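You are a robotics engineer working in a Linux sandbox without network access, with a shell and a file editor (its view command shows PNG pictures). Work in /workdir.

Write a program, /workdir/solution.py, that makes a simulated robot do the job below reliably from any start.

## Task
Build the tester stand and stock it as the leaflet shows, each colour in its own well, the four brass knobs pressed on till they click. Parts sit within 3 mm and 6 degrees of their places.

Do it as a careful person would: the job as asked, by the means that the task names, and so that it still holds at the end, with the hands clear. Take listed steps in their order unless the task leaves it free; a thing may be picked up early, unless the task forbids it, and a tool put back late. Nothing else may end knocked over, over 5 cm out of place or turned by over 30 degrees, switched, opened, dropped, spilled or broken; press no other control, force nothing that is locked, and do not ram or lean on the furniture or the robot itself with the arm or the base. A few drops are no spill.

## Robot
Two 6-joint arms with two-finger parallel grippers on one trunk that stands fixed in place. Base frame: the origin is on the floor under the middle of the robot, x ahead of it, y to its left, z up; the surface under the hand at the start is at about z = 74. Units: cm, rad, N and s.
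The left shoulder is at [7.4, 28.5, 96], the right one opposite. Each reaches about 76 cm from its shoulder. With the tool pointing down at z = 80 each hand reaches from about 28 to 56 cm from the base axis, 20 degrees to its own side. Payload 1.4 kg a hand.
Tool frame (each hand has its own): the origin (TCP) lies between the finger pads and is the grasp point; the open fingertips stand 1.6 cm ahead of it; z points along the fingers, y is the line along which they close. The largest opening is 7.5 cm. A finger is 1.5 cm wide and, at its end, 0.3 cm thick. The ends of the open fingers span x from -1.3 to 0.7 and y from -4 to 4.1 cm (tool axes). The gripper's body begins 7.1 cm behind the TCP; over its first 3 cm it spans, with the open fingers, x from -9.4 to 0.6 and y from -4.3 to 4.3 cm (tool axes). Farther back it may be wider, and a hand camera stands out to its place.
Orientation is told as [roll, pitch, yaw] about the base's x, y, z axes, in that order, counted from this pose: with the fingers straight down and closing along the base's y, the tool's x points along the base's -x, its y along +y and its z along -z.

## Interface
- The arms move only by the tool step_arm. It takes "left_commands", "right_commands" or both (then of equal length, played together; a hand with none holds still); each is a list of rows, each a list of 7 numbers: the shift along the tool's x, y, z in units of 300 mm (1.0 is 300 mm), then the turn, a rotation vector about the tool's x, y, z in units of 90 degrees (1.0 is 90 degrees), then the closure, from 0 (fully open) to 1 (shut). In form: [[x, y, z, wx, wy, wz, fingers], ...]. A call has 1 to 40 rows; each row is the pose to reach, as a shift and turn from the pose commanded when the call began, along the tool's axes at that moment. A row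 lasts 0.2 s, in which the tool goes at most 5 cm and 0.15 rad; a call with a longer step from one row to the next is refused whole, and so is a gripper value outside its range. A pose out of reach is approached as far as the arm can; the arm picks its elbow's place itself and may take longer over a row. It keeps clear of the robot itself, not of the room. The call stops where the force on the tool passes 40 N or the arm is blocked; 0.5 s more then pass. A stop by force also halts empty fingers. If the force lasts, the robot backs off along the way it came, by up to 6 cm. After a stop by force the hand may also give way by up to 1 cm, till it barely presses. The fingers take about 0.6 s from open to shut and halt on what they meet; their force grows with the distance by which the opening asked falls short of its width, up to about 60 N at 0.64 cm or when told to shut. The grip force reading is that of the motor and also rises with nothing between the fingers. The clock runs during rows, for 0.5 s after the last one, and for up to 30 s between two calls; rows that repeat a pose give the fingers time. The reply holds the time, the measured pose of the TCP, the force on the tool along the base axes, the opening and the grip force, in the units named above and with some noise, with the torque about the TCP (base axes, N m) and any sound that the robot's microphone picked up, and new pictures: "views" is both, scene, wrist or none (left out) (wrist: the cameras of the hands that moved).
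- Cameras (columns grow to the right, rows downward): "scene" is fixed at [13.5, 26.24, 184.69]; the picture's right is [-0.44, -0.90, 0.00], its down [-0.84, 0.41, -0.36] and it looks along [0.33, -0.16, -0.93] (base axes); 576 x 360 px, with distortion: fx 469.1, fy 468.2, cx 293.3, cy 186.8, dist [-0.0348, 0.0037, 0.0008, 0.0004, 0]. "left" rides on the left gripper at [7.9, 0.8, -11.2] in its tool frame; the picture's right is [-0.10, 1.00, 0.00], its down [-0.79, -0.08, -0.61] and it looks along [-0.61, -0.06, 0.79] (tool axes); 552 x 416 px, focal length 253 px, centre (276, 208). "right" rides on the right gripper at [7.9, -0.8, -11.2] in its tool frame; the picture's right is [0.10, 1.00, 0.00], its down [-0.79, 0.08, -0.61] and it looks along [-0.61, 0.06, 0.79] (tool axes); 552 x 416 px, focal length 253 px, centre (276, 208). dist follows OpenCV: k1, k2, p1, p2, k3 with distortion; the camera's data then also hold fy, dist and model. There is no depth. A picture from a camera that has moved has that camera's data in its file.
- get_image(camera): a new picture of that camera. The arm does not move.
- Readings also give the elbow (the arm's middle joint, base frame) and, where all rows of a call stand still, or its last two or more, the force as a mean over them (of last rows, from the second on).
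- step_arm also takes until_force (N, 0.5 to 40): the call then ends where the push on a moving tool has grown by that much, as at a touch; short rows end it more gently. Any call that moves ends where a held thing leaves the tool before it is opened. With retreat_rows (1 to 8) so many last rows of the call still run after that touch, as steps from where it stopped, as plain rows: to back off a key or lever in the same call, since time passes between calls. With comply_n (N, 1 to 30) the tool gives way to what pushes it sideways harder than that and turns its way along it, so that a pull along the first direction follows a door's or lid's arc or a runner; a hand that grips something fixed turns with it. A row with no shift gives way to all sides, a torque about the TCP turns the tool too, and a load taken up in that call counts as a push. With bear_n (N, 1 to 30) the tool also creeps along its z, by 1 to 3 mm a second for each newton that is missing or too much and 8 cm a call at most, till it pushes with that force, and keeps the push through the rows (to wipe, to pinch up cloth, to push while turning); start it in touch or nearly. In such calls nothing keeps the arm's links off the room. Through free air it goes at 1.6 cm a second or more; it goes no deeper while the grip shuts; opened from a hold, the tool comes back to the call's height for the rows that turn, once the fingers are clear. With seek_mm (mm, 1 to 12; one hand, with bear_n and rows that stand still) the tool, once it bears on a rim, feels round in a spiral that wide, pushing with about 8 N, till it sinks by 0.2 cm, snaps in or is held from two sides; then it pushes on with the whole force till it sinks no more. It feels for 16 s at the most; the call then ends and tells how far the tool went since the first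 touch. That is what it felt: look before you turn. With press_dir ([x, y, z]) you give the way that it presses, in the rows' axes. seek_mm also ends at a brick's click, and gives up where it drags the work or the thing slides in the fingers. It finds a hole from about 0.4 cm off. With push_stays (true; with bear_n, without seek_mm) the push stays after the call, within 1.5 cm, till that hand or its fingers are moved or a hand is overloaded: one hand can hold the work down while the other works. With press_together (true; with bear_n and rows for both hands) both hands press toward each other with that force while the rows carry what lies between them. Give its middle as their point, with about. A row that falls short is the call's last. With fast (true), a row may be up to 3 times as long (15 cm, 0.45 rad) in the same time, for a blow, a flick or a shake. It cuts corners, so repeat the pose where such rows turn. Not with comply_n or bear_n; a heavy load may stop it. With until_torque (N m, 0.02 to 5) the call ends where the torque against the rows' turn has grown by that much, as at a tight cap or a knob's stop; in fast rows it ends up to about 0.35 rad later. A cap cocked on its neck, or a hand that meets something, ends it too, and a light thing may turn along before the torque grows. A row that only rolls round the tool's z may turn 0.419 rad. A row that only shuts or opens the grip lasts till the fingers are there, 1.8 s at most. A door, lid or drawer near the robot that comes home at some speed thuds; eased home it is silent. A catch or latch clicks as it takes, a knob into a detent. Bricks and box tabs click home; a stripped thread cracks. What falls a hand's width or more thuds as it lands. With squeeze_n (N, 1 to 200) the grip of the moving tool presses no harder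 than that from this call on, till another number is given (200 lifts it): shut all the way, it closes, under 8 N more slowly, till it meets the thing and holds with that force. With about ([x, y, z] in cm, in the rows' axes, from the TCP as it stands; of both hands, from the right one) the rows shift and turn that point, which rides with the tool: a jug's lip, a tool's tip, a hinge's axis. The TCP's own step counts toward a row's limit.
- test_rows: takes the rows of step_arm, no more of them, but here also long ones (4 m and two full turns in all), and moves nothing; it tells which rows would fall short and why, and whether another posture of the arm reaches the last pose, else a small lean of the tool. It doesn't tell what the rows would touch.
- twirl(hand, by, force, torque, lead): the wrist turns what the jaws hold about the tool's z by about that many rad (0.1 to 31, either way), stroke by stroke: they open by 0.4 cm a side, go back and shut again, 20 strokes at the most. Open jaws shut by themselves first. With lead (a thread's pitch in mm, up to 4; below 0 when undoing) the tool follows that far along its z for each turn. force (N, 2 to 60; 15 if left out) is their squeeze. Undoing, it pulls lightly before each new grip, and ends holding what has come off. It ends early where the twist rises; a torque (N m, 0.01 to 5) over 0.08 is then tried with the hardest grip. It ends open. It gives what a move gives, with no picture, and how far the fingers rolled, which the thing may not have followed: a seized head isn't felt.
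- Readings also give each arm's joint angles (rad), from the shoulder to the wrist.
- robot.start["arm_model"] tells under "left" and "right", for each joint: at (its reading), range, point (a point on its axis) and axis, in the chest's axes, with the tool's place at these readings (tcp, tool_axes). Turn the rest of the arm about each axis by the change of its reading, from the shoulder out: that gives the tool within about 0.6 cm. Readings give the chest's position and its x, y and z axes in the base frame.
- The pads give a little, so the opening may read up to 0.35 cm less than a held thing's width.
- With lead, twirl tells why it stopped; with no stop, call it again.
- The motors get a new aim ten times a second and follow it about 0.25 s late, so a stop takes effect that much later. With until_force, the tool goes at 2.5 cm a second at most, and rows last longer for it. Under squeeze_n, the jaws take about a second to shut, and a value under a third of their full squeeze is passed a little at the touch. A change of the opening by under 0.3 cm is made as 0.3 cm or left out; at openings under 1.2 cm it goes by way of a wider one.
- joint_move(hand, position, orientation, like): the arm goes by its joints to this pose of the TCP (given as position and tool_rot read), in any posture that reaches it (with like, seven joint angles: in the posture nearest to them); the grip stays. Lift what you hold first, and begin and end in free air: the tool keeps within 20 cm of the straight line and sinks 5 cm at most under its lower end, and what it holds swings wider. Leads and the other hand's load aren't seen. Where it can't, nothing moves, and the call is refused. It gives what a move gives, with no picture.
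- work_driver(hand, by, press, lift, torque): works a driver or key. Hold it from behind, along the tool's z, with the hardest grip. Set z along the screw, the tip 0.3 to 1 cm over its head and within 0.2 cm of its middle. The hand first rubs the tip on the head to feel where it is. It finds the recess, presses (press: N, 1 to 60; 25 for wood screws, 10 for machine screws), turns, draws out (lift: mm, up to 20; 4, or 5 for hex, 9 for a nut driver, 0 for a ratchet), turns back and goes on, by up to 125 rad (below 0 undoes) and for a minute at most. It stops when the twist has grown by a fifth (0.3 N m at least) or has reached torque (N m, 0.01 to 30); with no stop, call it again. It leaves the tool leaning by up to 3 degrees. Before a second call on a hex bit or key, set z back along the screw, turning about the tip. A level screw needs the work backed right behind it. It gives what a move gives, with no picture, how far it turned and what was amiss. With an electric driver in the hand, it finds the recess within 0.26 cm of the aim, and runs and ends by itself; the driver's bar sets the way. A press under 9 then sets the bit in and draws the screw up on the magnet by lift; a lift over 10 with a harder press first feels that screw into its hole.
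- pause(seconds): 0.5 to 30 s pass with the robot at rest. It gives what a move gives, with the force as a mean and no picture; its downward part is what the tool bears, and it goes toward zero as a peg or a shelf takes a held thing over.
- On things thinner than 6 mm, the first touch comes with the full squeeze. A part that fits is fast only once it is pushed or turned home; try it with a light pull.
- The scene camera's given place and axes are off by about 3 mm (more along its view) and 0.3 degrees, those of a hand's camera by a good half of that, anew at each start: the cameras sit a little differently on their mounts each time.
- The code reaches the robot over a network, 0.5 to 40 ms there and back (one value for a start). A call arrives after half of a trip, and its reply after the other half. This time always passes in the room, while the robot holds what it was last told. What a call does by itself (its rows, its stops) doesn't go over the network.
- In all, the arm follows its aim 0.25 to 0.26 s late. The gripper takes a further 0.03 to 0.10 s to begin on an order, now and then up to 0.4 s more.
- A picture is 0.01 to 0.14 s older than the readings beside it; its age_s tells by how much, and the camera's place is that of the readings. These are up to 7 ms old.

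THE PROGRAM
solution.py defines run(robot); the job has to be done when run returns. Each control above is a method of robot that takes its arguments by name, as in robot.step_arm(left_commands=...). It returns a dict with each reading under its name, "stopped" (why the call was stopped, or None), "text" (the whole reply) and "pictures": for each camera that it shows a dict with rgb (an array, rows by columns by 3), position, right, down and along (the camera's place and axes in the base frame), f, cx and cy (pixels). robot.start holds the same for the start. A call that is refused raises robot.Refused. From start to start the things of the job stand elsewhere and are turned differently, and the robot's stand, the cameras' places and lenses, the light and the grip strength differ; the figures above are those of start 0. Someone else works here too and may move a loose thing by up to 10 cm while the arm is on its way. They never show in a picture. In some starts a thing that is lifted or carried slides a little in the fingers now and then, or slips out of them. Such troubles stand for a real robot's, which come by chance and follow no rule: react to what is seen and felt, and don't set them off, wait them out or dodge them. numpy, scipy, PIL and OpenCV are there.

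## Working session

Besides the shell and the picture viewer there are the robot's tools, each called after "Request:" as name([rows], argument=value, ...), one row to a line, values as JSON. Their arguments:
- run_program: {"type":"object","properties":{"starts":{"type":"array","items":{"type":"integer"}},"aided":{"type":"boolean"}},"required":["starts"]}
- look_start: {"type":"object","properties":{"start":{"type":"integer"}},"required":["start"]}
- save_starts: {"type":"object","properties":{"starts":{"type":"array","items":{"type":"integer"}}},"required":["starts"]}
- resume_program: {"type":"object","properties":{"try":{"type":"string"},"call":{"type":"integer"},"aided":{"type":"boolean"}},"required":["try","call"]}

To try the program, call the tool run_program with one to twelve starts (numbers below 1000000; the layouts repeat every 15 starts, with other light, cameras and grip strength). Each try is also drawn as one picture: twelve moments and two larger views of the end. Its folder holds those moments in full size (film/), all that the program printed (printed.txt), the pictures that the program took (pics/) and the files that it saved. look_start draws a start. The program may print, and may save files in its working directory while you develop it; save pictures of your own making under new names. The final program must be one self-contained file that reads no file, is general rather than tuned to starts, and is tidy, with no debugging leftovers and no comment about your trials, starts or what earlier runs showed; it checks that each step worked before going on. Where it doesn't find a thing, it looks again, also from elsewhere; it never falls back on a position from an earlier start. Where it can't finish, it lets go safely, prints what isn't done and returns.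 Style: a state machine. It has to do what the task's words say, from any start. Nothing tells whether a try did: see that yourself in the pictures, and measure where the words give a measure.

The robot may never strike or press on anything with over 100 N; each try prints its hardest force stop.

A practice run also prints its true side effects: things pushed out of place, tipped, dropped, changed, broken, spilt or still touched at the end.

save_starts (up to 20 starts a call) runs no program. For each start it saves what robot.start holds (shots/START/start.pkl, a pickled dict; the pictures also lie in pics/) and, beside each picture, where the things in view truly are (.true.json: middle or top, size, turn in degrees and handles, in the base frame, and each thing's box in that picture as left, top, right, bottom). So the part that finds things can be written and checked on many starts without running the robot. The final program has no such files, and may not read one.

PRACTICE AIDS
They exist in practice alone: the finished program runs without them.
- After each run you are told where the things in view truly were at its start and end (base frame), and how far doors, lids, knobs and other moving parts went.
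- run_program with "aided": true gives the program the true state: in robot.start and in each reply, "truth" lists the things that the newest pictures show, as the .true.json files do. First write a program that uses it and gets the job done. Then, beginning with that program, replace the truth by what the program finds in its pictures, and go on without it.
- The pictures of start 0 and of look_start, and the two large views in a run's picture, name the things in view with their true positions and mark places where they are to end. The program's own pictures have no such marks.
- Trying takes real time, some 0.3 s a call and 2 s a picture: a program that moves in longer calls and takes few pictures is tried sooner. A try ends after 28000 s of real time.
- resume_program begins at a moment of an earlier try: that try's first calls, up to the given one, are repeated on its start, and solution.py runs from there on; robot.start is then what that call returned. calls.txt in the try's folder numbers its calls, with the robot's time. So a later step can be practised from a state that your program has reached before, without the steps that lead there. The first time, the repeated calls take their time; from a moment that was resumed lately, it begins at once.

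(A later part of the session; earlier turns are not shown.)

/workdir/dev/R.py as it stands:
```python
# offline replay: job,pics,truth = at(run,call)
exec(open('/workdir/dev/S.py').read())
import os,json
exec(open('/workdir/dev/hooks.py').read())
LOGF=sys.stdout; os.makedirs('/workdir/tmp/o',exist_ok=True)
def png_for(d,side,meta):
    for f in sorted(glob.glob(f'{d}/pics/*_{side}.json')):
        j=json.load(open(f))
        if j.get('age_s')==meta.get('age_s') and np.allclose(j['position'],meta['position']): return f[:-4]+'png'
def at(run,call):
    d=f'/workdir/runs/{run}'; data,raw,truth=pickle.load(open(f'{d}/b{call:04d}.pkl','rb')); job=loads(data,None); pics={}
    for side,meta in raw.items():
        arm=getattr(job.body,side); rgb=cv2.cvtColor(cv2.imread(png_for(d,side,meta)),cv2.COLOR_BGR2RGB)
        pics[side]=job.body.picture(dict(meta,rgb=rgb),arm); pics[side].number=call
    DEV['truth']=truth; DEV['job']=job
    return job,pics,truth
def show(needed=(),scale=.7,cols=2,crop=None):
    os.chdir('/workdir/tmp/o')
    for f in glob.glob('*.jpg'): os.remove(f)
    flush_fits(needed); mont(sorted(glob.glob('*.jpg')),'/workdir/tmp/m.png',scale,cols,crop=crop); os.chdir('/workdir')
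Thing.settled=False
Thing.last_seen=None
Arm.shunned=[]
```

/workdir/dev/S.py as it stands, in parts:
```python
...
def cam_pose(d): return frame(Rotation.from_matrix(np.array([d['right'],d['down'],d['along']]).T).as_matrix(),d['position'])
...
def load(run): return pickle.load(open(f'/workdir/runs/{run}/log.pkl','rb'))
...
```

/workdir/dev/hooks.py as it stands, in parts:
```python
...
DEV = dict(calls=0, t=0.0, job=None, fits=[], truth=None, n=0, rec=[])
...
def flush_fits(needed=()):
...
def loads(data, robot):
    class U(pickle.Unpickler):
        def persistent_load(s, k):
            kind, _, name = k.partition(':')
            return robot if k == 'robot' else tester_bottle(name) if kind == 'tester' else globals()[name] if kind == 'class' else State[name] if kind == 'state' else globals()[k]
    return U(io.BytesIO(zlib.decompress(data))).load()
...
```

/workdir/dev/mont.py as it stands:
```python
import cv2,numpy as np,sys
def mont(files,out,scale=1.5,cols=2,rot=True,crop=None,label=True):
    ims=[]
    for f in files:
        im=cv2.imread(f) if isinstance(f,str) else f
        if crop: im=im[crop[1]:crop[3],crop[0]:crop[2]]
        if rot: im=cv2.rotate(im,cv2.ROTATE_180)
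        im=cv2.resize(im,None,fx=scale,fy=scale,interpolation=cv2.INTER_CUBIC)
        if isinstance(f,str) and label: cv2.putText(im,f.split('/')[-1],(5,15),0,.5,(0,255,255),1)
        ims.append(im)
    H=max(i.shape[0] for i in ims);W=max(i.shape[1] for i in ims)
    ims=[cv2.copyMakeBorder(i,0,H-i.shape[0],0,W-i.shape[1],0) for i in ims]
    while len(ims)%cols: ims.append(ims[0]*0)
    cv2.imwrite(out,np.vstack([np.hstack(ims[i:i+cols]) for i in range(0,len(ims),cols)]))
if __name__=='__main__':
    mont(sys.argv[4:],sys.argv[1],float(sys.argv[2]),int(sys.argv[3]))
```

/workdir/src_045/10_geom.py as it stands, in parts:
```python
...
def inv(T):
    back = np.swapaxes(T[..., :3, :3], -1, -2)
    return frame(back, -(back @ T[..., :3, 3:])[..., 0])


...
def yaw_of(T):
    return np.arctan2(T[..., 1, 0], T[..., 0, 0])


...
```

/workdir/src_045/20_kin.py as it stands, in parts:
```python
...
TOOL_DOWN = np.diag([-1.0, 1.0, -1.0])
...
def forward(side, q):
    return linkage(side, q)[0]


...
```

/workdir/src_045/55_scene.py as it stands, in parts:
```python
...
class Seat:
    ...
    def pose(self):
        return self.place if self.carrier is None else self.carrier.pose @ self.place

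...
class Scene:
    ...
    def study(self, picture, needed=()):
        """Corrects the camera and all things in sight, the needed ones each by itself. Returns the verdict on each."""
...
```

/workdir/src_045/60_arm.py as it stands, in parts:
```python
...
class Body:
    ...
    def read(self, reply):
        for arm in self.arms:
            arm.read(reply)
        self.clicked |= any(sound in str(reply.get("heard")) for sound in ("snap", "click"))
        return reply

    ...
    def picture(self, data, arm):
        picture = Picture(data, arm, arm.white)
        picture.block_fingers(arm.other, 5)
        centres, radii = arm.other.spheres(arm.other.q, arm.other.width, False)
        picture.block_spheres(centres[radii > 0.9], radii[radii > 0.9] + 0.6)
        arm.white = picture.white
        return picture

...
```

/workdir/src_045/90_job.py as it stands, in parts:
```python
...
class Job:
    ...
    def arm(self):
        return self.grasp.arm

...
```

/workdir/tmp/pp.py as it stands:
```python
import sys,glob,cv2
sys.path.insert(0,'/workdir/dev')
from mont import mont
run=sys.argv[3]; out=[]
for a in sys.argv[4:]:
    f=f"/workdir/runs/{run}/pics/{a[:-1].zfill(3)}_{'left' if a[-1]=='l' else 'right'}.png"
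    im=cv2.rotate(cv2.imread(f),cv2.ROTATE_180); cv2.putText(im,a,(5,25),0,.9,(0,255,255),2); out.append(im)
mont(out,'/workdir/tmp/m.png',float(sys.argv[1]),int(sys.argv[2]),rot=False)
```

View /workdir/tmp/m.png

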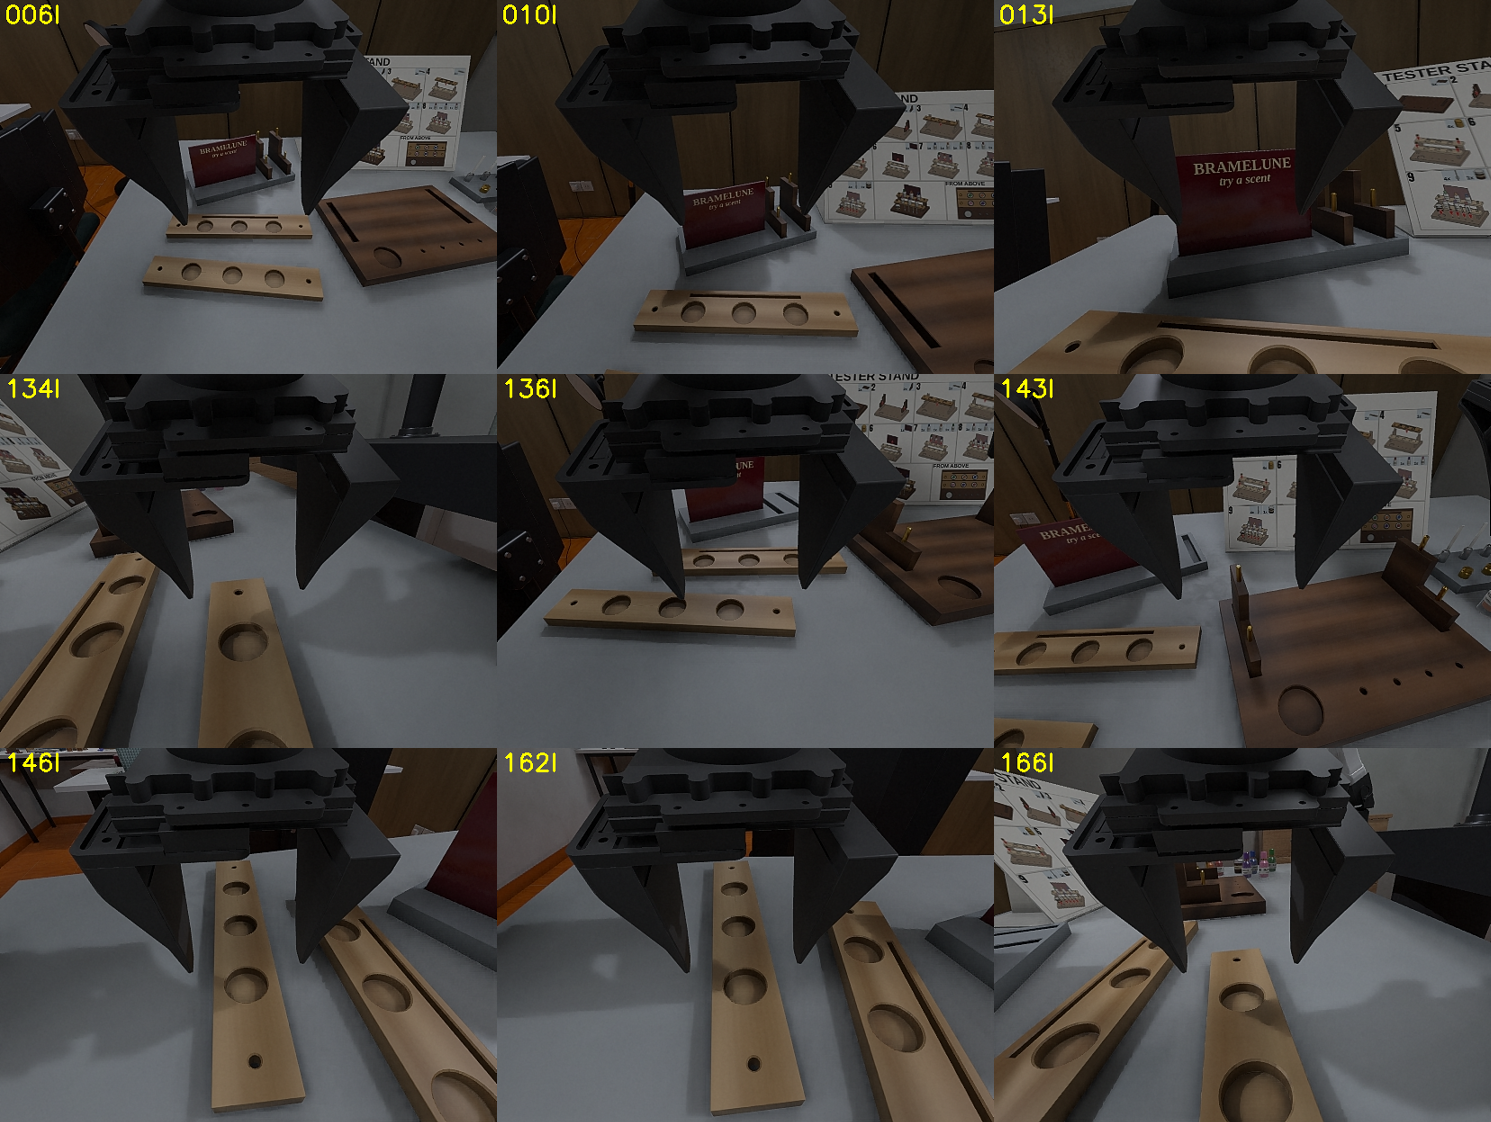

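```bash
cd /workdir; cat dev/S.py; sed -n 1,112p dev/hooks.py | cut -c1-240; grep -n "SHELF\|PLAIN_GRIP\|SLOTTED_GRIP" src/32_parts.py src/50_plan.py
```

```text
import glob,sys,pickle,time
sys.path.insert(0,'/workdir/dev')
exec(compile(''.join(open(f).read() for f in sorted(glob.glob('/workdir/src/*.py'))),'all','exec'))
from mont import mont
np.set_printoptions(precision=2,suppress=True,linewidth=170)
def read_pose(r,side): return frame(Rotation.from_euler('xyz',r[side+'_tool_rot']).as_matrix()@TOOL_DOWN,r[side+'_position'])
def cam_pose(d): return frame(Rotation.from_matrix(np.array([d['right'],d['down'],d['along']]).T).as_matrix(),d['position'])
def qcov(side,q,cam,sig):
    J=jacobian(side,q,cam[:3,3]); J=np.vstack([cam[:3,:3].T@J[:3],cam[:3,:3].T@J[3:]]); return J@np.diag(np.broadcast_to(sig,6)**2)@J.T
def draw(fits,k=2):
    pic=fits[0].picture; im=cv2.resize(cv2.cvtColor(pic.rgb,cv2.COLOR_RGB2BGR),None,fx=k,fy=k,interpolation=cv2.INTER_CUBIC)
    for f in fits:
        P,px,n=f.project(f.relative(f.x),f.edges); s=pic.shows(px)
        if not s.any(): continue
        o,c=pic.nearest_edges(px[s],n[s],1.5)
        for q,oo,cc in zip(px[s],o,c): cv2.circle(im,tuple(((q+.5)*k-.5).round().astype(int)),1,(0,255,0) if abs(oo)<.8 and cc>.1 else (0,0,255),-1)
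    return im
def truth_pose(t,z=None): return flat(t['centre'][0],t['centre'][1],rad(t['yaw']+90),t['foot_top_z'][0] if z is None else z)
def rectify(pic,Trel,o,du,dv,w,h,k=60,ticks=.5):
    # plane through o (object frame); picture right = du, up = dv; spans +-w, +-h
    U,V=np.meshgrid(np.arange(-w,w,1/k),np.arange(h,-h,-1/k)); o,du,dv=map(np.array,(o,du,dv))
    uv=pic.pixels(apply(Trel,o+U[...,None]*du+V[...,None]*dv)).astype(np.float32)
    im=cv2.remap(cv2.cvtColor((255*(pic.rgb/255.)**.75).astype(np.uint8),cv2.COLOR_RGB2BGR),uv[...,0],uv[...,1],cv2.INTER_CUBIC)
    u0,v0=o@du,o@dv
    for u in np.arange(np.ceil((u0-w)/ticks)*ticks,u0+w,ticks):
        c=int(round((u-u0+w)*k)); im[:8,c:c+1]=(0,255,255); im[::10,c:c+1]=(0,255,255); cv2.putText(im,'%g'%round(u*du.sum(),2),(c-10,20),0,.35,(0,255,255))
    for v in np.arange(np.ceil((v0-h)/ticks)*ticks,v0+h,ticks):
        r=int(round((v0+h-v)*k)); im[r:r+1,:8]=(0,255,255); im[r:r+1,::10]=(0,255,255); cv2.putText(im,'%g'%round(v,2),(10,r+4),0,.35,(0,255,255))
    return im
def load(run): return pickle.load(open(f'/workdir/runs/{run}/log.pkl','rb'))
def rawpic(l,sig=[.01,.015,.02,.03,.03,.04]):
    side=l['side'];d=l['r']['pictures'][side];cam=cam_pose(d);q=inverse(side,read_pose(l['r'],side))
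    pic=Picture(d,cam,qcov(side,q,cam,sig)+spreads(.2,.3)); pic.block_gripper(nominal_mount(side),l['r'][side+'_width'],side); return pic
def plot(series,xr,yr,title='',w=300,h=260,gs=10):
    im=np.full((h,w,3),255,np.uint8); X=lambda x:int((x-xr[0])/(xr[1]-xr[0])*w); Y=lambda y:int((yr[1]-y)/(yr[1]-yr[0])*h)
    for g in np.arange(-100,101)*gs: c=(0,0,0) if g==0 else (220,220,220); cv2.line(im,(X(g),0),(X(g),h),c); cv2.line(im,(0,Y(g)),(w,Y(g)),c)
    for (xs,ys),c in zip(series,[(200,0,0),(0,0,220),(0,150,0),(200,0,200)]*5):
        for x,y in zip(xs,ys): cv2.circle(im,(X(x),Y(y)),2,c,-1)
    cv2.putText(im,title,(3,12),0,.45,(0,0,0)); cv2.rectangle(im,(0,0),(w-1,h-1),0); return im
def mr(q): return np.round(np.asarray(q) * 1000).astype(int)
def tw(x): return np.r_[x[:3] * 10, np.degrees(x[3:])].round(1)


# ======================= development hooks (never in the final program)
import pickle, io, os, sys, time, base64, zlib, traceback
np.set_printoptions(precision=2, suppress=True, linewidth=200)
DEV = dict(calls=0, t=0.0, job=None, fits=[], truth=None, n=0, rec=[])
LOGF = None
def log(*a):
    global LOGF
    if LOGF is None: LOGF = open('log.txt', 'w')
    print(*a, file=LOGF, flush=True)
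def mr(q): return np.round(np.asarray(q) * 1000).astype(int)
def tw(x): return np.r_[x[:3] * 10, np.degrees(x[3:])].round(1)
_call = Body.call
def call(self, control, **kw):
    DEV['calls'] += 1
    q0 = {a.side: a.q for a in self.arms}
    r = _call(self, control, **kw)
    DEV['t'] = r['time_s']
    if r.get('pictures'): DEV['truth'] = r.get('truth'); DEV['raw'] = r['pictures']
    who = sys._getframe(1).f_code.co_name
    if who == 'play':
        f = sys._getframe(2)
        who = f.f_code.co_name
        if who in ('follow', 'bear', 'rest'): who = f.f_back.f_code.co_name + '.' + who
    extra = [l for l in r['text'].split('\n') if 'heard' in l or 'click' in l or 'thud' in l or 'reach' in l or 'short' in l]
    for a in self.arms:
        rows = kw.get(a.side + '_commands')
        if (rows is not None and who != 'pictures' or kw.get('hand') == a.side) and (not DEV.get('quiet') or r['stopped'] or extra):
            log(f"  c{DEV['calls']} {r['time_s']:.1f} {a.side[0]} {who} n{len(rows or [])} dq{mr(a.q - q0[a.side])} p{a.pose[:3, 3]} w{a.width} F{r[a.side + '_contact_force']}", r['stopped'] or '', *extra)
    DEV['rec'].append(dict(n=DEV['calls'], who=who, kw=kw, r={k: v for k, v in r.items() if k not in ('pictures',)}, q={a.side: a.q for a in self.arms}, cmd={a.side: a.command for a in self.arms}))
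    return r
Body.call = call
_approach = Arm.approach
def approach(self, goal):
    free = ''.join(str(j) for j in range(6) if goal[j] != self.q[j]); DEV['quiet'] = True
    try: _approach(self, goal)
    finally: DEV['quiet'] = False
    log(f"  c{DEV['calls']} app {free} left{mr(goal - self.q)} {((self.pose_at(goal) - self.pose)[:3, 3] * 10).round(1)} drift{mr(self.drift)}")
Arm.approach = approach
_miss = Arm.miss
def miss(self, rider, goal, leeway, hover):
    m = _miss(self, rider, goal, leeway, hover)
    if sys._getframe(1).f_code.co_name != 'aim':
        q = self.nearest(rider, goal, leeway, [1] if hover else [])[0]
        log(f"     miss {m:.1f} {tw(untwist(inv(self.pose_at(q) @ rider) @ goal))} h{(self.pose @ rider - goal)[2, 3]:.2f}")
    return m
Arm.miss = miss
_sink = Arm.sink
def sink(self, *a):
    d = _sink(self, *a); log(f"     sunk {d:.2f} of {a[1]}"); return d
Arm.sink = sink
_run = Fit.run
def frun(self):
    _run(self); DEV['fits'].append(self); self.ok = False; self.who = sys._getframe(1).f_code.co_name; return self
Fit.run = frun
_accept = Fit.accept
def accept(self, *a):
    self.ok = True; _accept(self, *a)
Fit.accept = accept
def flush_fits(needed=()):
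    pics = {}
    for f in DEV['fits']: pics.setdefault(id(f.picture), []).append(f)
    for fs in pics.values():
        pic = fs[0].picture; side = pic.camera.carrier.side; k = 2
        msg = ('; '.join(f"{'' if f.ok else '!'}{'?' * (f.who == 'find')}{f.thing.name[:7]} {f.share:.2f}/{f.count}/{f.surprise:.1f}" + (f" {tw(f.x)}" if f.thing in needed else '') for f in fs if (f.thing in needed or f.who == 'find' and f.
        if msg: log(f"   pic c{pic.number} {side[0]}:", msg)
        if SAVE_PICS:
            im = cv2.resize(cv2.cvtColor(np.clip(pic.colour * pic.white, 0, 255).astype(np.uint8), cv2.COLOR_RGB2BGR), None, fx=k, fy=k, interpolation=cv2.INTER_CUBIC)
            for f in {f.thing: f for f in fs if f.ok or f.who != 'find'}.values():
                if not len(f.edges): continue
                P, px, n = pic.project(f.relative, f.edges); s = pic.shows(px) & (P[:, 2] > 1)
                if not s.any(): continue
                o, c = pic.nearest_edges(px[s], n[s], 1.5)
                for q, oo, cc in zip(px[s], o, c):
                    cv2.circle(im, tuple(((q + .5) * k - .5).round().astype(int).tolist()), 1, ((0, 255, 0) if f.ok else (255, 255, 0)) if abs(oo) < .8 and cc > .1 else (0, 0, 255), -1)
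            cv2.imwrite(f"o{pic.number:04d}{side[0]}{'' if not os.path.exists(f'o{pic.number:04d}{side[0]}.jpg') else 'b'}.jpg", im, [cv2.IMWRITE_JPEG_QUALITY, 88])
    DEV['fits'] = []
_pictures = Body.pictures
def pictures(self, *arms):
    flush_fits()
    P = _pictures(self, *arms)
    for p in P: p.number = DEV['calls']
    if SAVE_PICS: pickle.dump((dumps(DEV['job']), {k: {a: b for a, b in v.items() if a != 'rgb'} for k, v in DEV['raw'].items()}, DEV['truth']), open(f"b{DEV['calls']:04d}.pkl", 'wb'))
    return P
Body.pictures = pictures
def true_offset(thing, base):
    T = DEV['truth'] or []
    def tp(t):
        m = [u for u in T if u['name'].endswith(t.name)]
        return min(m, key=lambda u: norm(t.pose[:2, 3] - u['centre'][:2])) if m else None
    a, b = tp(thing), tp(base)
    if a and b:
        B = flat(*b['centre'][:2], rad(b['yaw'] + 90)); B = B if abs(yaw_of(B)) < 1.6 else B @ frame(rot_z(np.pi))
        mid = apply(inv(base.pose) @ thing.pose, (thing.shape.low + thing.shape.high) / 2)
        return f"true {apply(inv(B), np.array(a['centre']))} z{a['foot_top_z']} yaw{a['yaw'] - b['yaw']:.0f} est {mid} yaw{np.degrees(yaw_of(inv(base.pose) @ thing.pose)):.1f}"
_look = Job.look
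def look(self, arms, *needed):
    try: return _look(self, arms, *needed)
    finally:
        flush_fits(needed)
        if needed and DEV['truth']:
            s = true_offset(needed[0], self.scene.base)
            if s: log('     ', s)
Job.look = look
_error = Step.error
def error(self):
    e = _error(self); log(f"     error {self.thing.name} {tw(untwist(inv(self.seat.pose) @ self.thing.pose))} {np.round(e, 2)}"); return e
Step.error = error
def constants():
    return {k: v for k, v in globals().items() if isinstance(v, (Shape, Grip))}
def dumps(job):
src/32_parts.py:36:BASE_TOP, SHELF_TOP, RACK_TOP, TRAY_TOP = 2.4, 1.4, 2.0, 1.8
src/32_parts.py:52:SHELF_SPOTS = {"maple": lattice((-1.6, 0.8), (-13.5, -10, -3.5, 3.5, 10, 13.5), SHELF_TOP)}
src/32_parts.py:53:PLAIN_SHELF = Shape([block(2.5, 14.5, SHELF_TOP)] + wells(0, SIDE_YS, SHELF_TOP, 0.35, 10) + wells(0, WELL_YS, SHELF_TOP, 1.63),
src/32_parts.py:54:                    [slab(2.5, 14.5, SHELF_TOP)], spots=SHELF_SPOTS)
src/32_parts.py:55:SLOTTED_SHELF = Shape([block(2.8, 14.5, SHELF_TOP), oblong(BOARD_SLOT_X, 0, SHELF_TOP - 0.03, 0.25, 8.08)]
src/32_parts.py:56:                      + wells(UPPER_HOLE_X, SIDE_YS, SHELF_TOP, 0.35, 10) + wells(UPPER_WELL_X, WELL_YS, SHELF_TOP, 1.63),
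src/32_parts.py:57:                      [slab(2.8, 14.5, SHELF_TOP)], spots=SHELF_SPOTS)
src/50_plan.py:214:PLAIN_GRIP = Grip(PLAIN_SHELF, lattice(0, (-2, 0, 2, 4), 1.3), (-90, 90), range(-35, 50, 5),
src/50_plan.py:216:SLOTTED_GRIP = Grip(SLOTTED_SHELF, lattice(0, (-2, 0, 2, 4), 1.3), (-90, 90), range(-35, 50, 5),
```

```bash
cd /workdir; cat src/32_parts.py; cat src/30_shapes.py
```

```text
def wells(x, ys, z, radius, count=20):
    return [ring(x, y, z - 0.04, radius, count) for y in ys]


def lattice(xs, ys, zs):
    return np.column_stack(grid(xs, ys, zs))


def stepped_panel():
    profile = [(-5.5, 0), (5.5, 0), (5.5, HIGH_STEP), (-0.1, HIGH_STEP), (-0.1, LOW_STEP), (-5.5, LOW_STEP)]
    edges = [outline([(x, y, z) for x, z in profile]) for y in (-0.6, 0.6)]
    edges += [line((x, -0.6, z), (x, 0.6, z), 0.3) for x, z in profile]
    edges += [ring(x, 0, z, 0.29, 10) for x, z in PINS]
    return Shape(edges, [slab(5.5, 0.6, LOW_STEP), (-0.1, -0.6, 0, 5.5, 0.6, HIGH_STEP)],
                 [(x, 0, 0.3, z, z + PIN) for x, z in PINS], [(x, 0, 0.29, z + 0.1, z + PIN - 0.3) for x, z in PINS],
                 spots={"shaded walnut": np.vstack([lattice((-4, -1), 0, 3), lattice((1, 4), 0, 7.5)])})


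def tester_bottle(colour):
    rings = ((8.24, 0.86, 16), (6.3, 0.86, 16), (3.81, 1.565, 24), (1.98, 1.565, 24), (0.98, 1.29, 20))
    return Shape([ring(0, 0, *r) for r in rings], rods=[(0, 0, 0.85, 5.5, 8.2), (0, 0, 1.3, 1.0, 5.3), (0, 0, 1.57, 1.98, 3.81)],
                 flanks=[(0, 0, 0.86, 6.5, 8.0), (0, 0, 1.29, 4.0, 4.9), (0, 0, 1.565, 2.1, 3.7)],
                 glass=[(0, 0, 1.54, 0, 5.9)], spots={colour: lattice(0, (-0.4, 0.4), (3.9, 6.0, 7.0, 8.0))}, crisp=0.58)


def printed_leaflet():
    rules = [line((0, -20.1, z), (0, 20.1, z), 1.5) for z in (9.45, 18.25, 27.0)]
    sheet = outline([(0, -21.05, 0), (0, 21.05, 0), (0, 21.05, 30.1), (0, -21.05, 30.1)], 1.0)
    plan = outline([(0, -7.4, 1.15), (0, -17.85, 1.15), (0, -17.85, 8.0), (0, -7.4, 8.0)], 0.3)
    return Shape([sheet, plan] + rules, [(0, -21.05, 0, 0.3, 21.05, 30.1)],
                 spots={"print": lattice(0, (-8.2, -11.4, -13.8, -16.2), (1.6, 3.2))})


BASE_TOP, SHELF_TOP, RACK_TOP, TRAY_TOP = 2.4, 1.4, 2.0, 1.8
SLOT_X, SIDE_YS, WELL_YS = 3.0, (12.5, -12.5), (7.0, 0.0, -7.0)
FRONT_ROW_X, JAR_Y, HOLDER_YS = -6.6, 9.0, (-10.0, -6.0, -2.0, 2.0)
LOW_STEP, HIGH_STEP, PIN = 4.6, 9.0, 2.2
PINS = ((-2.85, LOW_STEP), (2.25, HIGH_STEP))
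UPPER_HOLE_X, UPPER_WELL_X, BOARD_SLOT_X = -0.5, -0.72, 1.9
POCKET_YS, TRAY_YS = (-11.55, -6.05), (6.75, 2.25, -2.25, -6.75)
PANEL_DEPTH, BOARD_DEPTH, WELL_DEPTH, JAR_DEPTH, PEG = 1.6, 1.1, 0.9, 0.8, 1.2
PLAN_DOTS = [(0, y, z) for z in (6.35, 4.6) for y in (-10.15, -12.6, -15.08)]
BLANK_PAPER = (0, -6.3, 5.5)

BASE = Shape([block(9.8, 15.0, BASE_TOP, 0.3)] + wells(FRONT_ROW_X, [JAR_Y], BASE_TOP, 2.19, 24)
             + [oblong(SLOT_X, y, BASE_TOP - 0.03, 5.57, 0.67) for y in SIDE_YS]
             + wells(FRONT_ROW_X, HOLDER_YS, BASE_TOP, 0.31, 8), [slab(9.8, 15.0, BASE_TOP)],
             spots={"walnut": lattice((-8.8, -3.5, 3, 8.8), (-14, -7, 0, 7, 14), BASE_TOP)})
PANEL = stepped_panel()
SHELF_SPOTS = {"maple": lattice((-1.6, 0.8), (-13.5, -10, -3.5, 3.5, 10, 13.5), SHELF_TOP)}
PLAIN_SHELF = Shape([block(2.5, 14.5, SHELF_TOP)] + wells(0, SIDE_YS, SHELF_TOP, 0.35, 10) + wells(0, WELL_YS, SHELF_TOP, 1.63),
                    [slab(2.5, 14.5, SHELF_TOP)], spots=SHELF_SPOTS)
SLOTTED_SHELF = Shape([block(2.8, 14.5, SHELF_TOP), oblong(BOARD_SLOT_X, 0, SHELF_TOP - 0.03, 0.25, 8.08)]
                      + wells(UPPER_HOLE_X, SIDE_YS, SHELF_TOP, 0.35, 10) + wells(UPPER_WELL_X, WELL_YS, SHELF_TOP, 1.63),
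                      [slab(2.8, 14.5, SHELF_TOP)], spots=SHELF_SPOTS)
BOARD = Shape([block(0.2, 8.0, 12.5)], [slab(0.2, 8.0, 12.5)], spots={"maroon": lattice(-0.2, (-7, -2.5, 2.5, 7), (2.6, 5, 7, 11.8))})
RACK = Shape([block(6.3, 13.25, RACK_TOP)] + [oblong(0, y, RACK_TOP - 0.03, 5.6, 0.7) for y in POCKET_YS],
             [slab(6.3, 13.25, RACK_TOP)], spots={"grey": lattice(-5, (-2, 3, 8, 12), RACK_TOP)}, crisp=0.7)
TRAY = Shape([block(4.2, 9.0, TRAY_TOP)], [slab(4.2, 9.0, TRAY_TOP)],
             spots={"grey": lattice((-3.4, 0.5), (-8.3, -4.5, 0, 4.5, 8.3), TRAY_TOP)}, crisp=0.68)
KNOB = Shape([ring(0, 0, 0, 0.675, 28), ring(0, 0, 1.74, 0.59, 20)], rods=[(0, 0, 0.68, 0, 1.75)],
             flanks=[(0, 0, 0.675, 0.1, 1.0), (0, 0, 0.66, 1.3, 1.6)], spots={"brass": lattice(0, 0, (0.5, 1.2))})
HOLDER = Shape([ring(0, 0, PEG, 0.6, 24), ring(0, 0, 3.4, 0.6, 24)] + [line((0, y, 3.8), (0, y, 8.4), 0.3) for y in (-0.36, 0.36)],
               [(-0.07, -0.35, 3.4, 0.07, 0.35, 8.4)], [(0, 0, 0.6, PEG, 3.4), (0, 0, 0.28, 0, PEG)],
               [(0, 0, 0.6, PEG + 0.1, 3.3), (0, 0, 0.27, 0.3, PEG - 0.1)], spots={"grey": lattice(0, 0, (1.8, 2.8))})
JAR = Shape([ring(0, 0, z, r, 24) for z, r in ((4.95, 2.04), (3.73, 2.07), (2.9, 2.1), (1.66, 2.1), (0.1, 2.05))],
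            rods=[(0, 0, 2.08, 0, 5.0)], flanks=[(0, 0, 2.06, 0.4, 1.6), (0, 0, 2.07, 4.0, 4.7)],
            spots={"lid": lattice((-1, 1), (-1, 1), 4.95), "coffee": lattice(-1.9, (-0.8, 0, 0.8), (0.9, 3.3)),
                   "label": lattice(-1.95, (-0.8, 0, 0.8), 2.3)}, crisp=0.65)
STAND = Shape(boxes=[slab(9.8, 15.0, BASE_TOP), (-2.5, -14.5, 0, 8.6, 14.5, 8.5), (2.9, -14.5, 0, 8.6, 14.5, 13.0)])
LEAFLET = printed_leaflet()
EASEL = Shape(boxes=[(0.5, -21, 0, 15.0, 21, 0.5)], crisp=0.7)


# ---------------------------------------------------------------- shapes of the things

def line(a, b, step=0.5):
    """Samples along a straight edge: rows of point and direction."""
    a, b = np.array(a, float), np.array(b, float)
    length = norm(b - a)
    trim = min(0.2, length / 3)
    at = np.linspace(trim, length - trim, max(2, int(length / step)))
    along = (b - a) / length
    return np.hstack([a + at[:, None] * along, np.tile(along, (len(at), 1))])


def outline(corners, step=0.5):
    return np.vstack([line(a, b, step) for a, b in zip(corners, corners[1:] + corners[:1])])


def oblong(x, y, z, half_x, half_y, step=0.5):
    return outline([(x + i * half_x, y + j * half_y, z) for i, j in ((-1, -1), (1, -1), (1, 1), (-1, 1))], step)


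def ring(x, y, z, radius, count=20):
    a = np.arange(count) * 2 * np.pi / count
    return np.c_[x + radius * np.cos(a), y + radius * np.sin(a), z + 0 * a, -np.sin(a), np.cos(a), 0 * a]


def block(half_x, half_y, top, bottom=0.0, step=0.5):
    uprights = [line((x, y, bottom), (x, y, top), step) for x in (-half_x, half_x) for y in (-half_y, half_y)]
    return np.vstack([oblong(0, 0, z, half_x, half_y, step) for z in (bottom, top)] + uprights)


class Shape:
    """Edges to look for, and solids that hide and obstruct, about the middle of a thing's underside.

    boxes: (x0, y0, z0, x1, y1, z1). rods: upright cylinders (x, y, radius, z0, z1).
    flanks: stretches of rod (the same five numbers) whose two sides show as edges. glass: rods that hide nothing.
    spots: for each colour, points that show it. crisp: the least share of its edges that a picture of it shows.
    lying: a round thing's pose on its side, with its top toward x.
    """

    def __init__(self, edges=(), boxes=(), rods=(), flanks=(), glass=(), spots=None, crisp=0.75):
        self.edges = np.vstack(edges) if len(edges) else np.zeros((0, 6))
        self.boxes = np.array(boxes, float).reshape(-1, 6)
        self.rods = np.array(rods, float).reshape(-1, 5)
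        self.flanks = np.array(flanks, float).reshape(-1, 5)
        self.all_rods = np.vstack([self.rods, np.reshape(glass, (-1, 5))])
        self.spots, self.crisp = spots or {}, crisp
        around = [(x - r, y - r, z0, x + r, y + r, z1) for x, y, r, z0, z1 in self.all_rods]
        corners = np.vstack([self.boxes, np.reshape(around, (-1, 6))]).reshape(-1, 3)
        self.low, self.high = corners.min(0), corners.max(0)
        self.middle = (self.low + self.high) / 2
        self.lying = shift(-self.middle[2], 0, self.high[0]) @ frame(rot_y(np.pi / 2))

    def edges_from(self, eye):
        found = [self.edges]
        for x, y, radius, z0, z1 in self.flanks:
            to_eye = eye[:2] - (x, y)
            turn = np.arccos(min(1.0, radius / norm(to_eye)))
            for a in np.arctan2(to_eye[1], to_eye[0]) + np.array([turn, -turn]):
                px, py = x + radius * np.cos(a), y + radius * np.sin(a)
                found.append(line((px, py, z0 - 0.1), (px, py, z1 + 0.1), 0.15))
        return np.vstack(found)

    def hides(self, points, eye, inset=0.06):
        ray = points - eye
        ray[np.abs(ray) < 1e-9] = 1e-9
        hidden = np.zeros(len(points), bool)
        for box in self.boxes:
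            a, b = (box[:3] + inset - eye) / ray, (box[3:] - inset - eye) / ray
            enter, leave = np.minimum(a, b).max(1), np.maximum(a, b).min(1)
            hidden |= (enter < leave) & (enter < 1) & (leave > 0)
        for x, y, radius, z0, z1 in self.rods:
            start = eye[:2] - (x, y)
            a, b = (ray[:, :2] ** 2).sum(1), ray[:, :2] @ start
            root = np.sqrt(np.maximum(b * b - a * (start @ start - (radius - inset) ** 2), 0))
            low, high = (z0 + inset - eye[2]) / ray[:, 2], (z1 - inset - eye[2]) / ray[:, 2]
            enter = np.maximum((-b - root) / a, np.minimum(low, high))
            leave = np.minimum((-b + root) / a, np.maximum(low, high))
            hidden |= (enter < leave) & (enter < 1) & (leave > 0)
        return hidden

    def distance(self, points):
        """How far each point is from the solids; below zero inside."""
        least = np.full(len(points), np.inf)
        for box in self.boxes:
            gap = np.maximum(box[:3] - points, points - box[3:])
            least = np.minimum(least, norm(np.maximum(gap, 0), axis=1) + np.minimum(gap.max(1), 0))
        for x, y, radius, z0, z1 in self.all_rods:
            gap = np.c_[norm(points[:, :2] - (x, y), axis=1) - radius, np.maximum(z0 - points[:, 2], points[:, 2] - z1)]
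            least = np.minimum(least, norm(np.maximum(gap, 0), axis=1) + np.minimum(gap.max(1), 0))
        return least


def slab(half_x, half_y, height):
    return -half_x, -half_y, 0, half_x, half_y, height
```

```bash
cd /workdir; sed -n 112,130p dev/hooks.py | cut -c1-240; cat > tmp/r109.py <<'EOF'
exec(open('/workdir/dev/R.py').read())
D='/workdir/runs/045_start109'
job=loads(open('/workdir/runs/046_start109/s0111_plan.pkl','rb').read(),None); DEV['job']=job
# camera mounts as read
MO={}
for side in('left','right'):
    for f in sorted(glob.glob('/workdir/runs/046_start109/b*.pkl')):
        data,raw,_=pickle.load(open(f,'rb'))
        if side in raw:
            a=getattr(loads(data,None).body,side); MO[side]=inv(forward(side,a.q))@cam_pose(raw[side]); break
def pic(n,width,prev=None):
    side='left' if n[-1]=='l' else 'right'; f=f"{D}/pics/{n[:-1].zfill(3)}_{side}"
    meta=json.load(open(f+'.json')); arm=getattr(job.body,side)
    T=cam_pose(meta)@inv(MO[side])
    arm.read({side+'_tool_rot':Rotation.from_matrix(T[:3,:3]@TOOL_DOWN).as_euler('xyz'),side+'_position':T[:3,3],side+'_width':width})
    p=job.body.picture(dict(meta,rgb=cv2.cvtColor(cv2.imread(f+'.png'),cv2.COLOR_BGR2RGB)),arm); p.number=int(n[:-1]); return p
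S=job.scene; lo=S.lower
def tell(tag,v=None): print(tag,v,'shelf',lo.pose[:3,3],np.degrees(yaw_of(lo.pose)).round(1))
EOF
cat > tmp/r109a.py <<'EOF'
exec(open('/workdir/tmp/r109.py').read())
os.chdir('/workdir/tmp/o')
for f in glob.glob('*.jpg'): os.remove(f)
tell('start')
for n,w,need in (('134l',7.5,[lo]),('136l',7.5,[lo]),('139r',7.5,[]),('141r',7.5,[]),('143l',7.5,[]),('146l',7.5,[lo]),('149l',7.5,[lo])):
    p=pic(n,w); v=S.study(p,need); flush_fits(need); tell(n,v.get(lo))
home=lo.pose
p=pic('162l',7.5); print(job.body.left.pose[:3,3])
mont(sorted(glob.glob('*.jpg')),'/workdir/tmp/m.png',.45,3)
EOF
python3 tmp/r109a.py; sed -n 205,220p src/50_plan.py
```

```text
def dumps(job):
    names = {id(v): k for k, v in constants().items()}
    names.update({id(t.shape): 'tester:' + c for c, t in job.scene.testers.items()}); names[id(job.body.robot)] = 'robot'
    class P(pickle.Pickler):
        def persistent_id(s, o):
            if isinstance(o, type) and globals().get(o.__name__) is o and o.__module__ == Job.__module__: return 'class:' + o.__name__
            return 'state:' + o.name if isinstance(o, State) else names.get(id(o))
    f = io.BytesIO(); P(f, 2).dump(job); return zlib.compress(f.getvalue())
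def loads(data, robot):
    class U(pickle.Unpickler):
        def persistent_load(s, k):
            kind, _, name = k.partition(':')
            return robot if k == 'robot' else tester_bottle(name) if kind == 'tester' else globals()[name] if kind == 'class' else State[name] if kind == 'state' else globals()[k]
    return U(io.BytesIO(zlib.decompress(data))).load()
class Stop(BaseException): pass
def wrap_state(name):
    inner = getattr(Job, name)
    def state(self):
        what = self.steps[0].thing.name if self.steps else ''
start None shelf [40.16 32.01 74.  ] -8.9
   pic c134 l: !plain s 0.13/166/0.8 [-0.5 -0.4  0.7  0.1  0.2  0.1]; !plain s 0.56/150/3.2 [ 5.9 18.7  0.3  0.   0.1  0.4]
134l False shelf [40.15 32.01 74.  ] -8.9
   pic c136 l: plain s 0.65/269/3.7 [ 6.6 18.6 -0.1 -0.   0.   0.3]; !plain s 0.65/269/2.4 [ 6.7 18.6 -0.2 -0.  -0.   0.3]
136l True shelf [40.92 33.55 74.  ] -8.5
139r None shelf [40.91 33.57 74.  ] -8.5
141r None shelf [40.92 33.56 74.  ] -8.5
   pic c143 l: !plain s 0.49/57/0.5; !plain s 0.53/57/0.1
143l False shelf [40.92 33.56 74.  ] -8.5
   pic c146 l: plain s 0.79/168/0.9 [-0.9 -0.5  1.2  0.1  0.2  0.1]
146l True shelf [40.87 33.57 74.  ] -8.5
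   pic c149 l: plain s 0.85/151/1.0 [-0.3 -0.3  0.7  0.1  0.2 -0. ]
149l True shelf [40.87 33.58 74.  ] -8.5
[40.82 32.88 80.15]
        self.holds = [grip.spins[spin[best]] @ grip.poses[best] for spin in spins]


def best_grasp(arms, thing, sites):
    return min((Grasp(arm, thing, sites) for arm in arms), key=lambda grasp: grasp.cost)


PANEL_GRIP = Grip(PANEL, [*lattice((1.2, 2.2, 3.4), 0, (6.5, 7.6)), *lattice((-4, -2.5, -1), 0, 3.2)], 0, range(5, 75, 5),
                  size=1.2, opening=2.6, squeeze=45, weight=0.6, stand_off=5.5, balance=(0.9, 0))
PLAIN_GRIP = Grip(PLAIN_SHELF, lattice(0, (-2, 0, 2, 4), 1.3), (-90, 90), range(-35, 50, 5),
                  size=5.0, opening=6.8, squeeze=50, weight=1.2, balance=(0, 0))
SLOTTED_GRIP = Grip(SLOTTED_SHELF, lattice(0, (-2, 0, 2, 4), 1.3), (-90, 90), range(-35, 50, 5),
                    size=5.6, opening=7.4, squeeze=50, weight=1.3, balance=(0, 0))
BOARD_GRIP = Grip(BOARD, lattice(0, (0, 2, 3.5, 5, 6.3), (10.5, 9)), -90, range(10, 90, 5),
                  size=0.4, opening=3.6, squeeze=60, weight=0.5, stand_off=5.5, balance=(0, 0), stands=False)
KNOB_GRIP = Grip(KNOB, [(0, 0, 1.3)], 0, range(10, 60, 5), size=1.36, opening=3.0, squeeze=45, weight=0.1, round_thing=True)
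```

View /workdir/tmp/m.png

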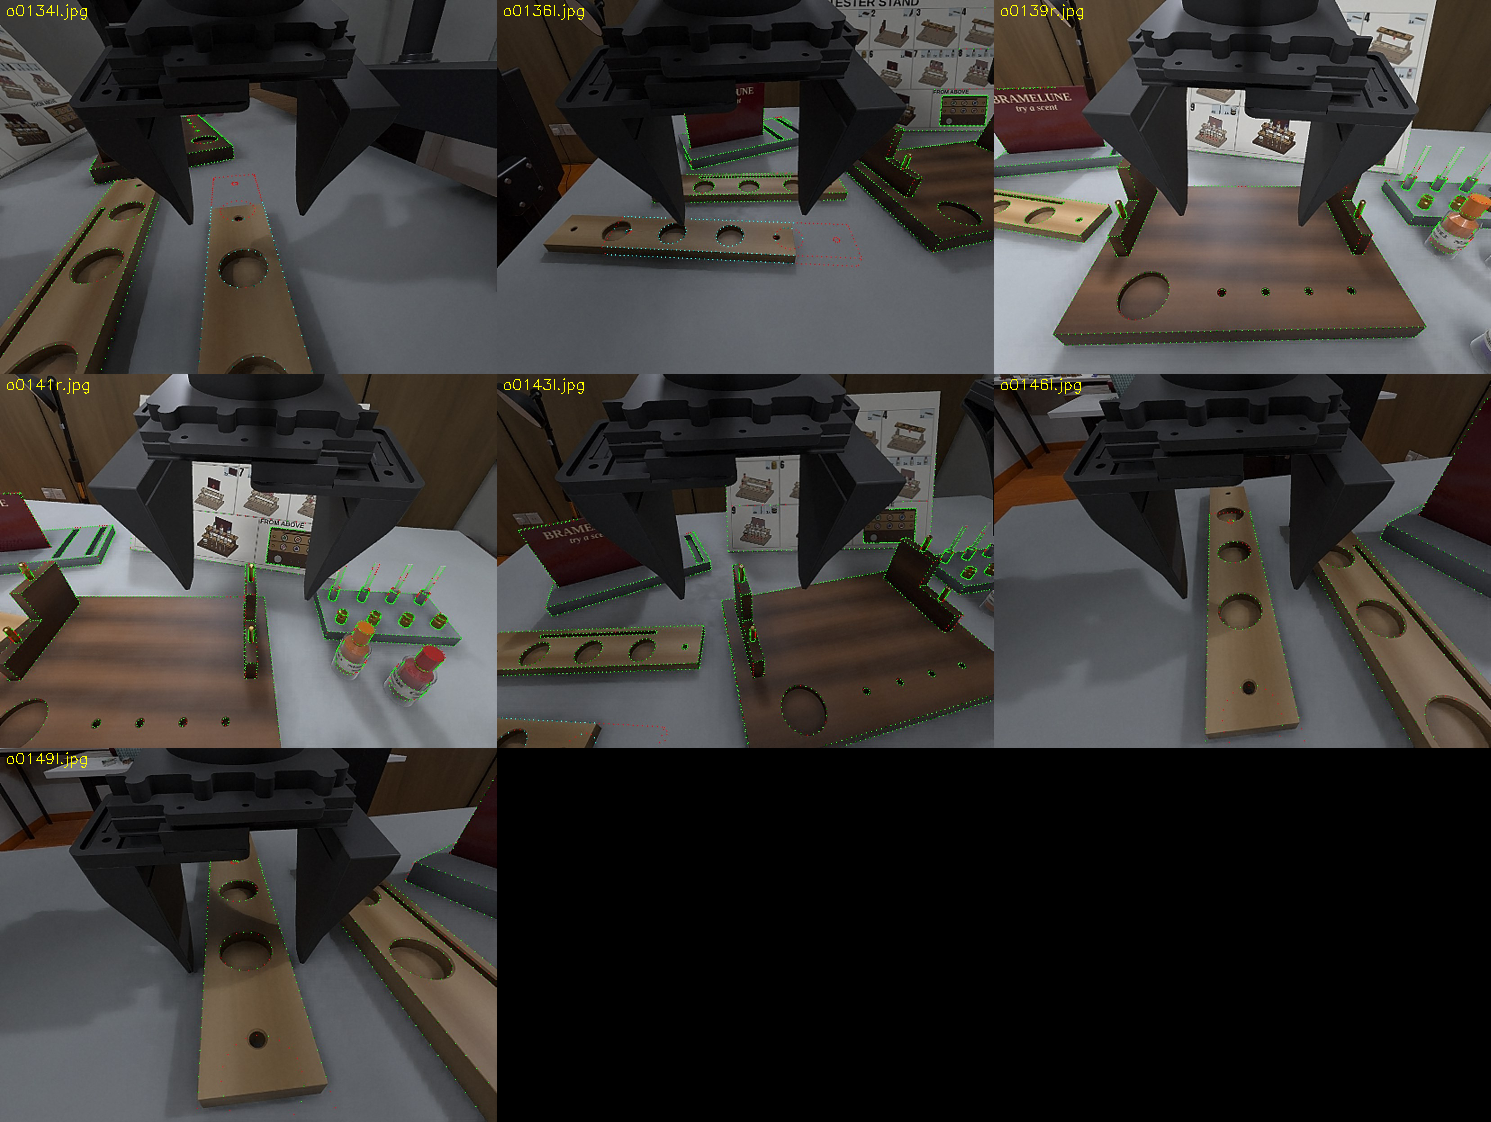

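```bash
cd /workdir; python3 tmp/pp.py 0.7 4 045_start109 214l 214r 217r 219r 221r 224r 227l 229l 242l 254l 268l 271l 279l 282l 287l 287r; sed -n '244,345p' runs/045_start109/calls.txt | awk '{printf "%s:%s ", $1,$2}'; grep -h TROUBLE runs/0[2-4]*/log.txt | sed 's/.*TROUBLE//' | grep "moved\|to be seen" | sort | uniq -c | sort -rn
```

```text
244:512.0 245:512.7 246:516.2 247:517.5 248:519.6 249:520.3 250:523.2 251:524.1 252:525.1 253:526.0 254:527.1 255:528.1 256:528.9 257:529.6 258:532.5 259:533.8 260:535.8 261:536.5 262:544.8 263:549.7 264:550.5 265:552.9 266:554.9 267:555.6 268:557.8 269:559.8 270:560.5 271:567.4 272:572.2 273:572.9 274:575.5 275:577.4 276:579.4 277:581.4 278:583.3 279:584.1 280:585.7 281:586.7 282:587.6 283:592.2 284:593.1 285:594.1 286:594.9 287:595.7 288:597.6 289:598.6 290:599.4 291:600.6 292:602.5 293:603.3 294:610.9 295:611.6 296:614.0 297:615.9 298:616.7 299:618.8 300:620.8 301:621.5 302:626.1 303:629.5 304:630.3 305:632.8 306:634.8 307:636.8 308:637.5 309:639.2 310:640.1 311:641.1 312:642.0 313:643.0 314:643.7 315:644.5 316:646.3 317:647.3 318:648.2 319:649.0 320:650.1 321:652.1 322:652.8 323:658.8 324:659.6 325:661.9 326:663.9 327:664.6 328:666.7 329:668.7 330:669.4 331:674.4 332:683.5 333:688.1 334:688.9 335:691.5 336:693.4 337:695.4 338:696.2 339:698.0 340:699.0 341:699.9 342:704.5 343:705.4 344:706.5 345:707.2      17  the blotter holder isn't to be seen
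     12  the purple tester isn't to be seen
      5  the red tester isn't to be seen
      4  the knob isn't to be seen
      2  the side panel isn't to be seen
      2  the place for the side panel has been moved
      2  the jar isn't to be seen
      1  the slotted shelf isn't to be seen
      1  the slotted shelf has been moved
      1  the rack isn't to be seen
      1  the name board isn't to be seen
      1  the knob has been moved
```

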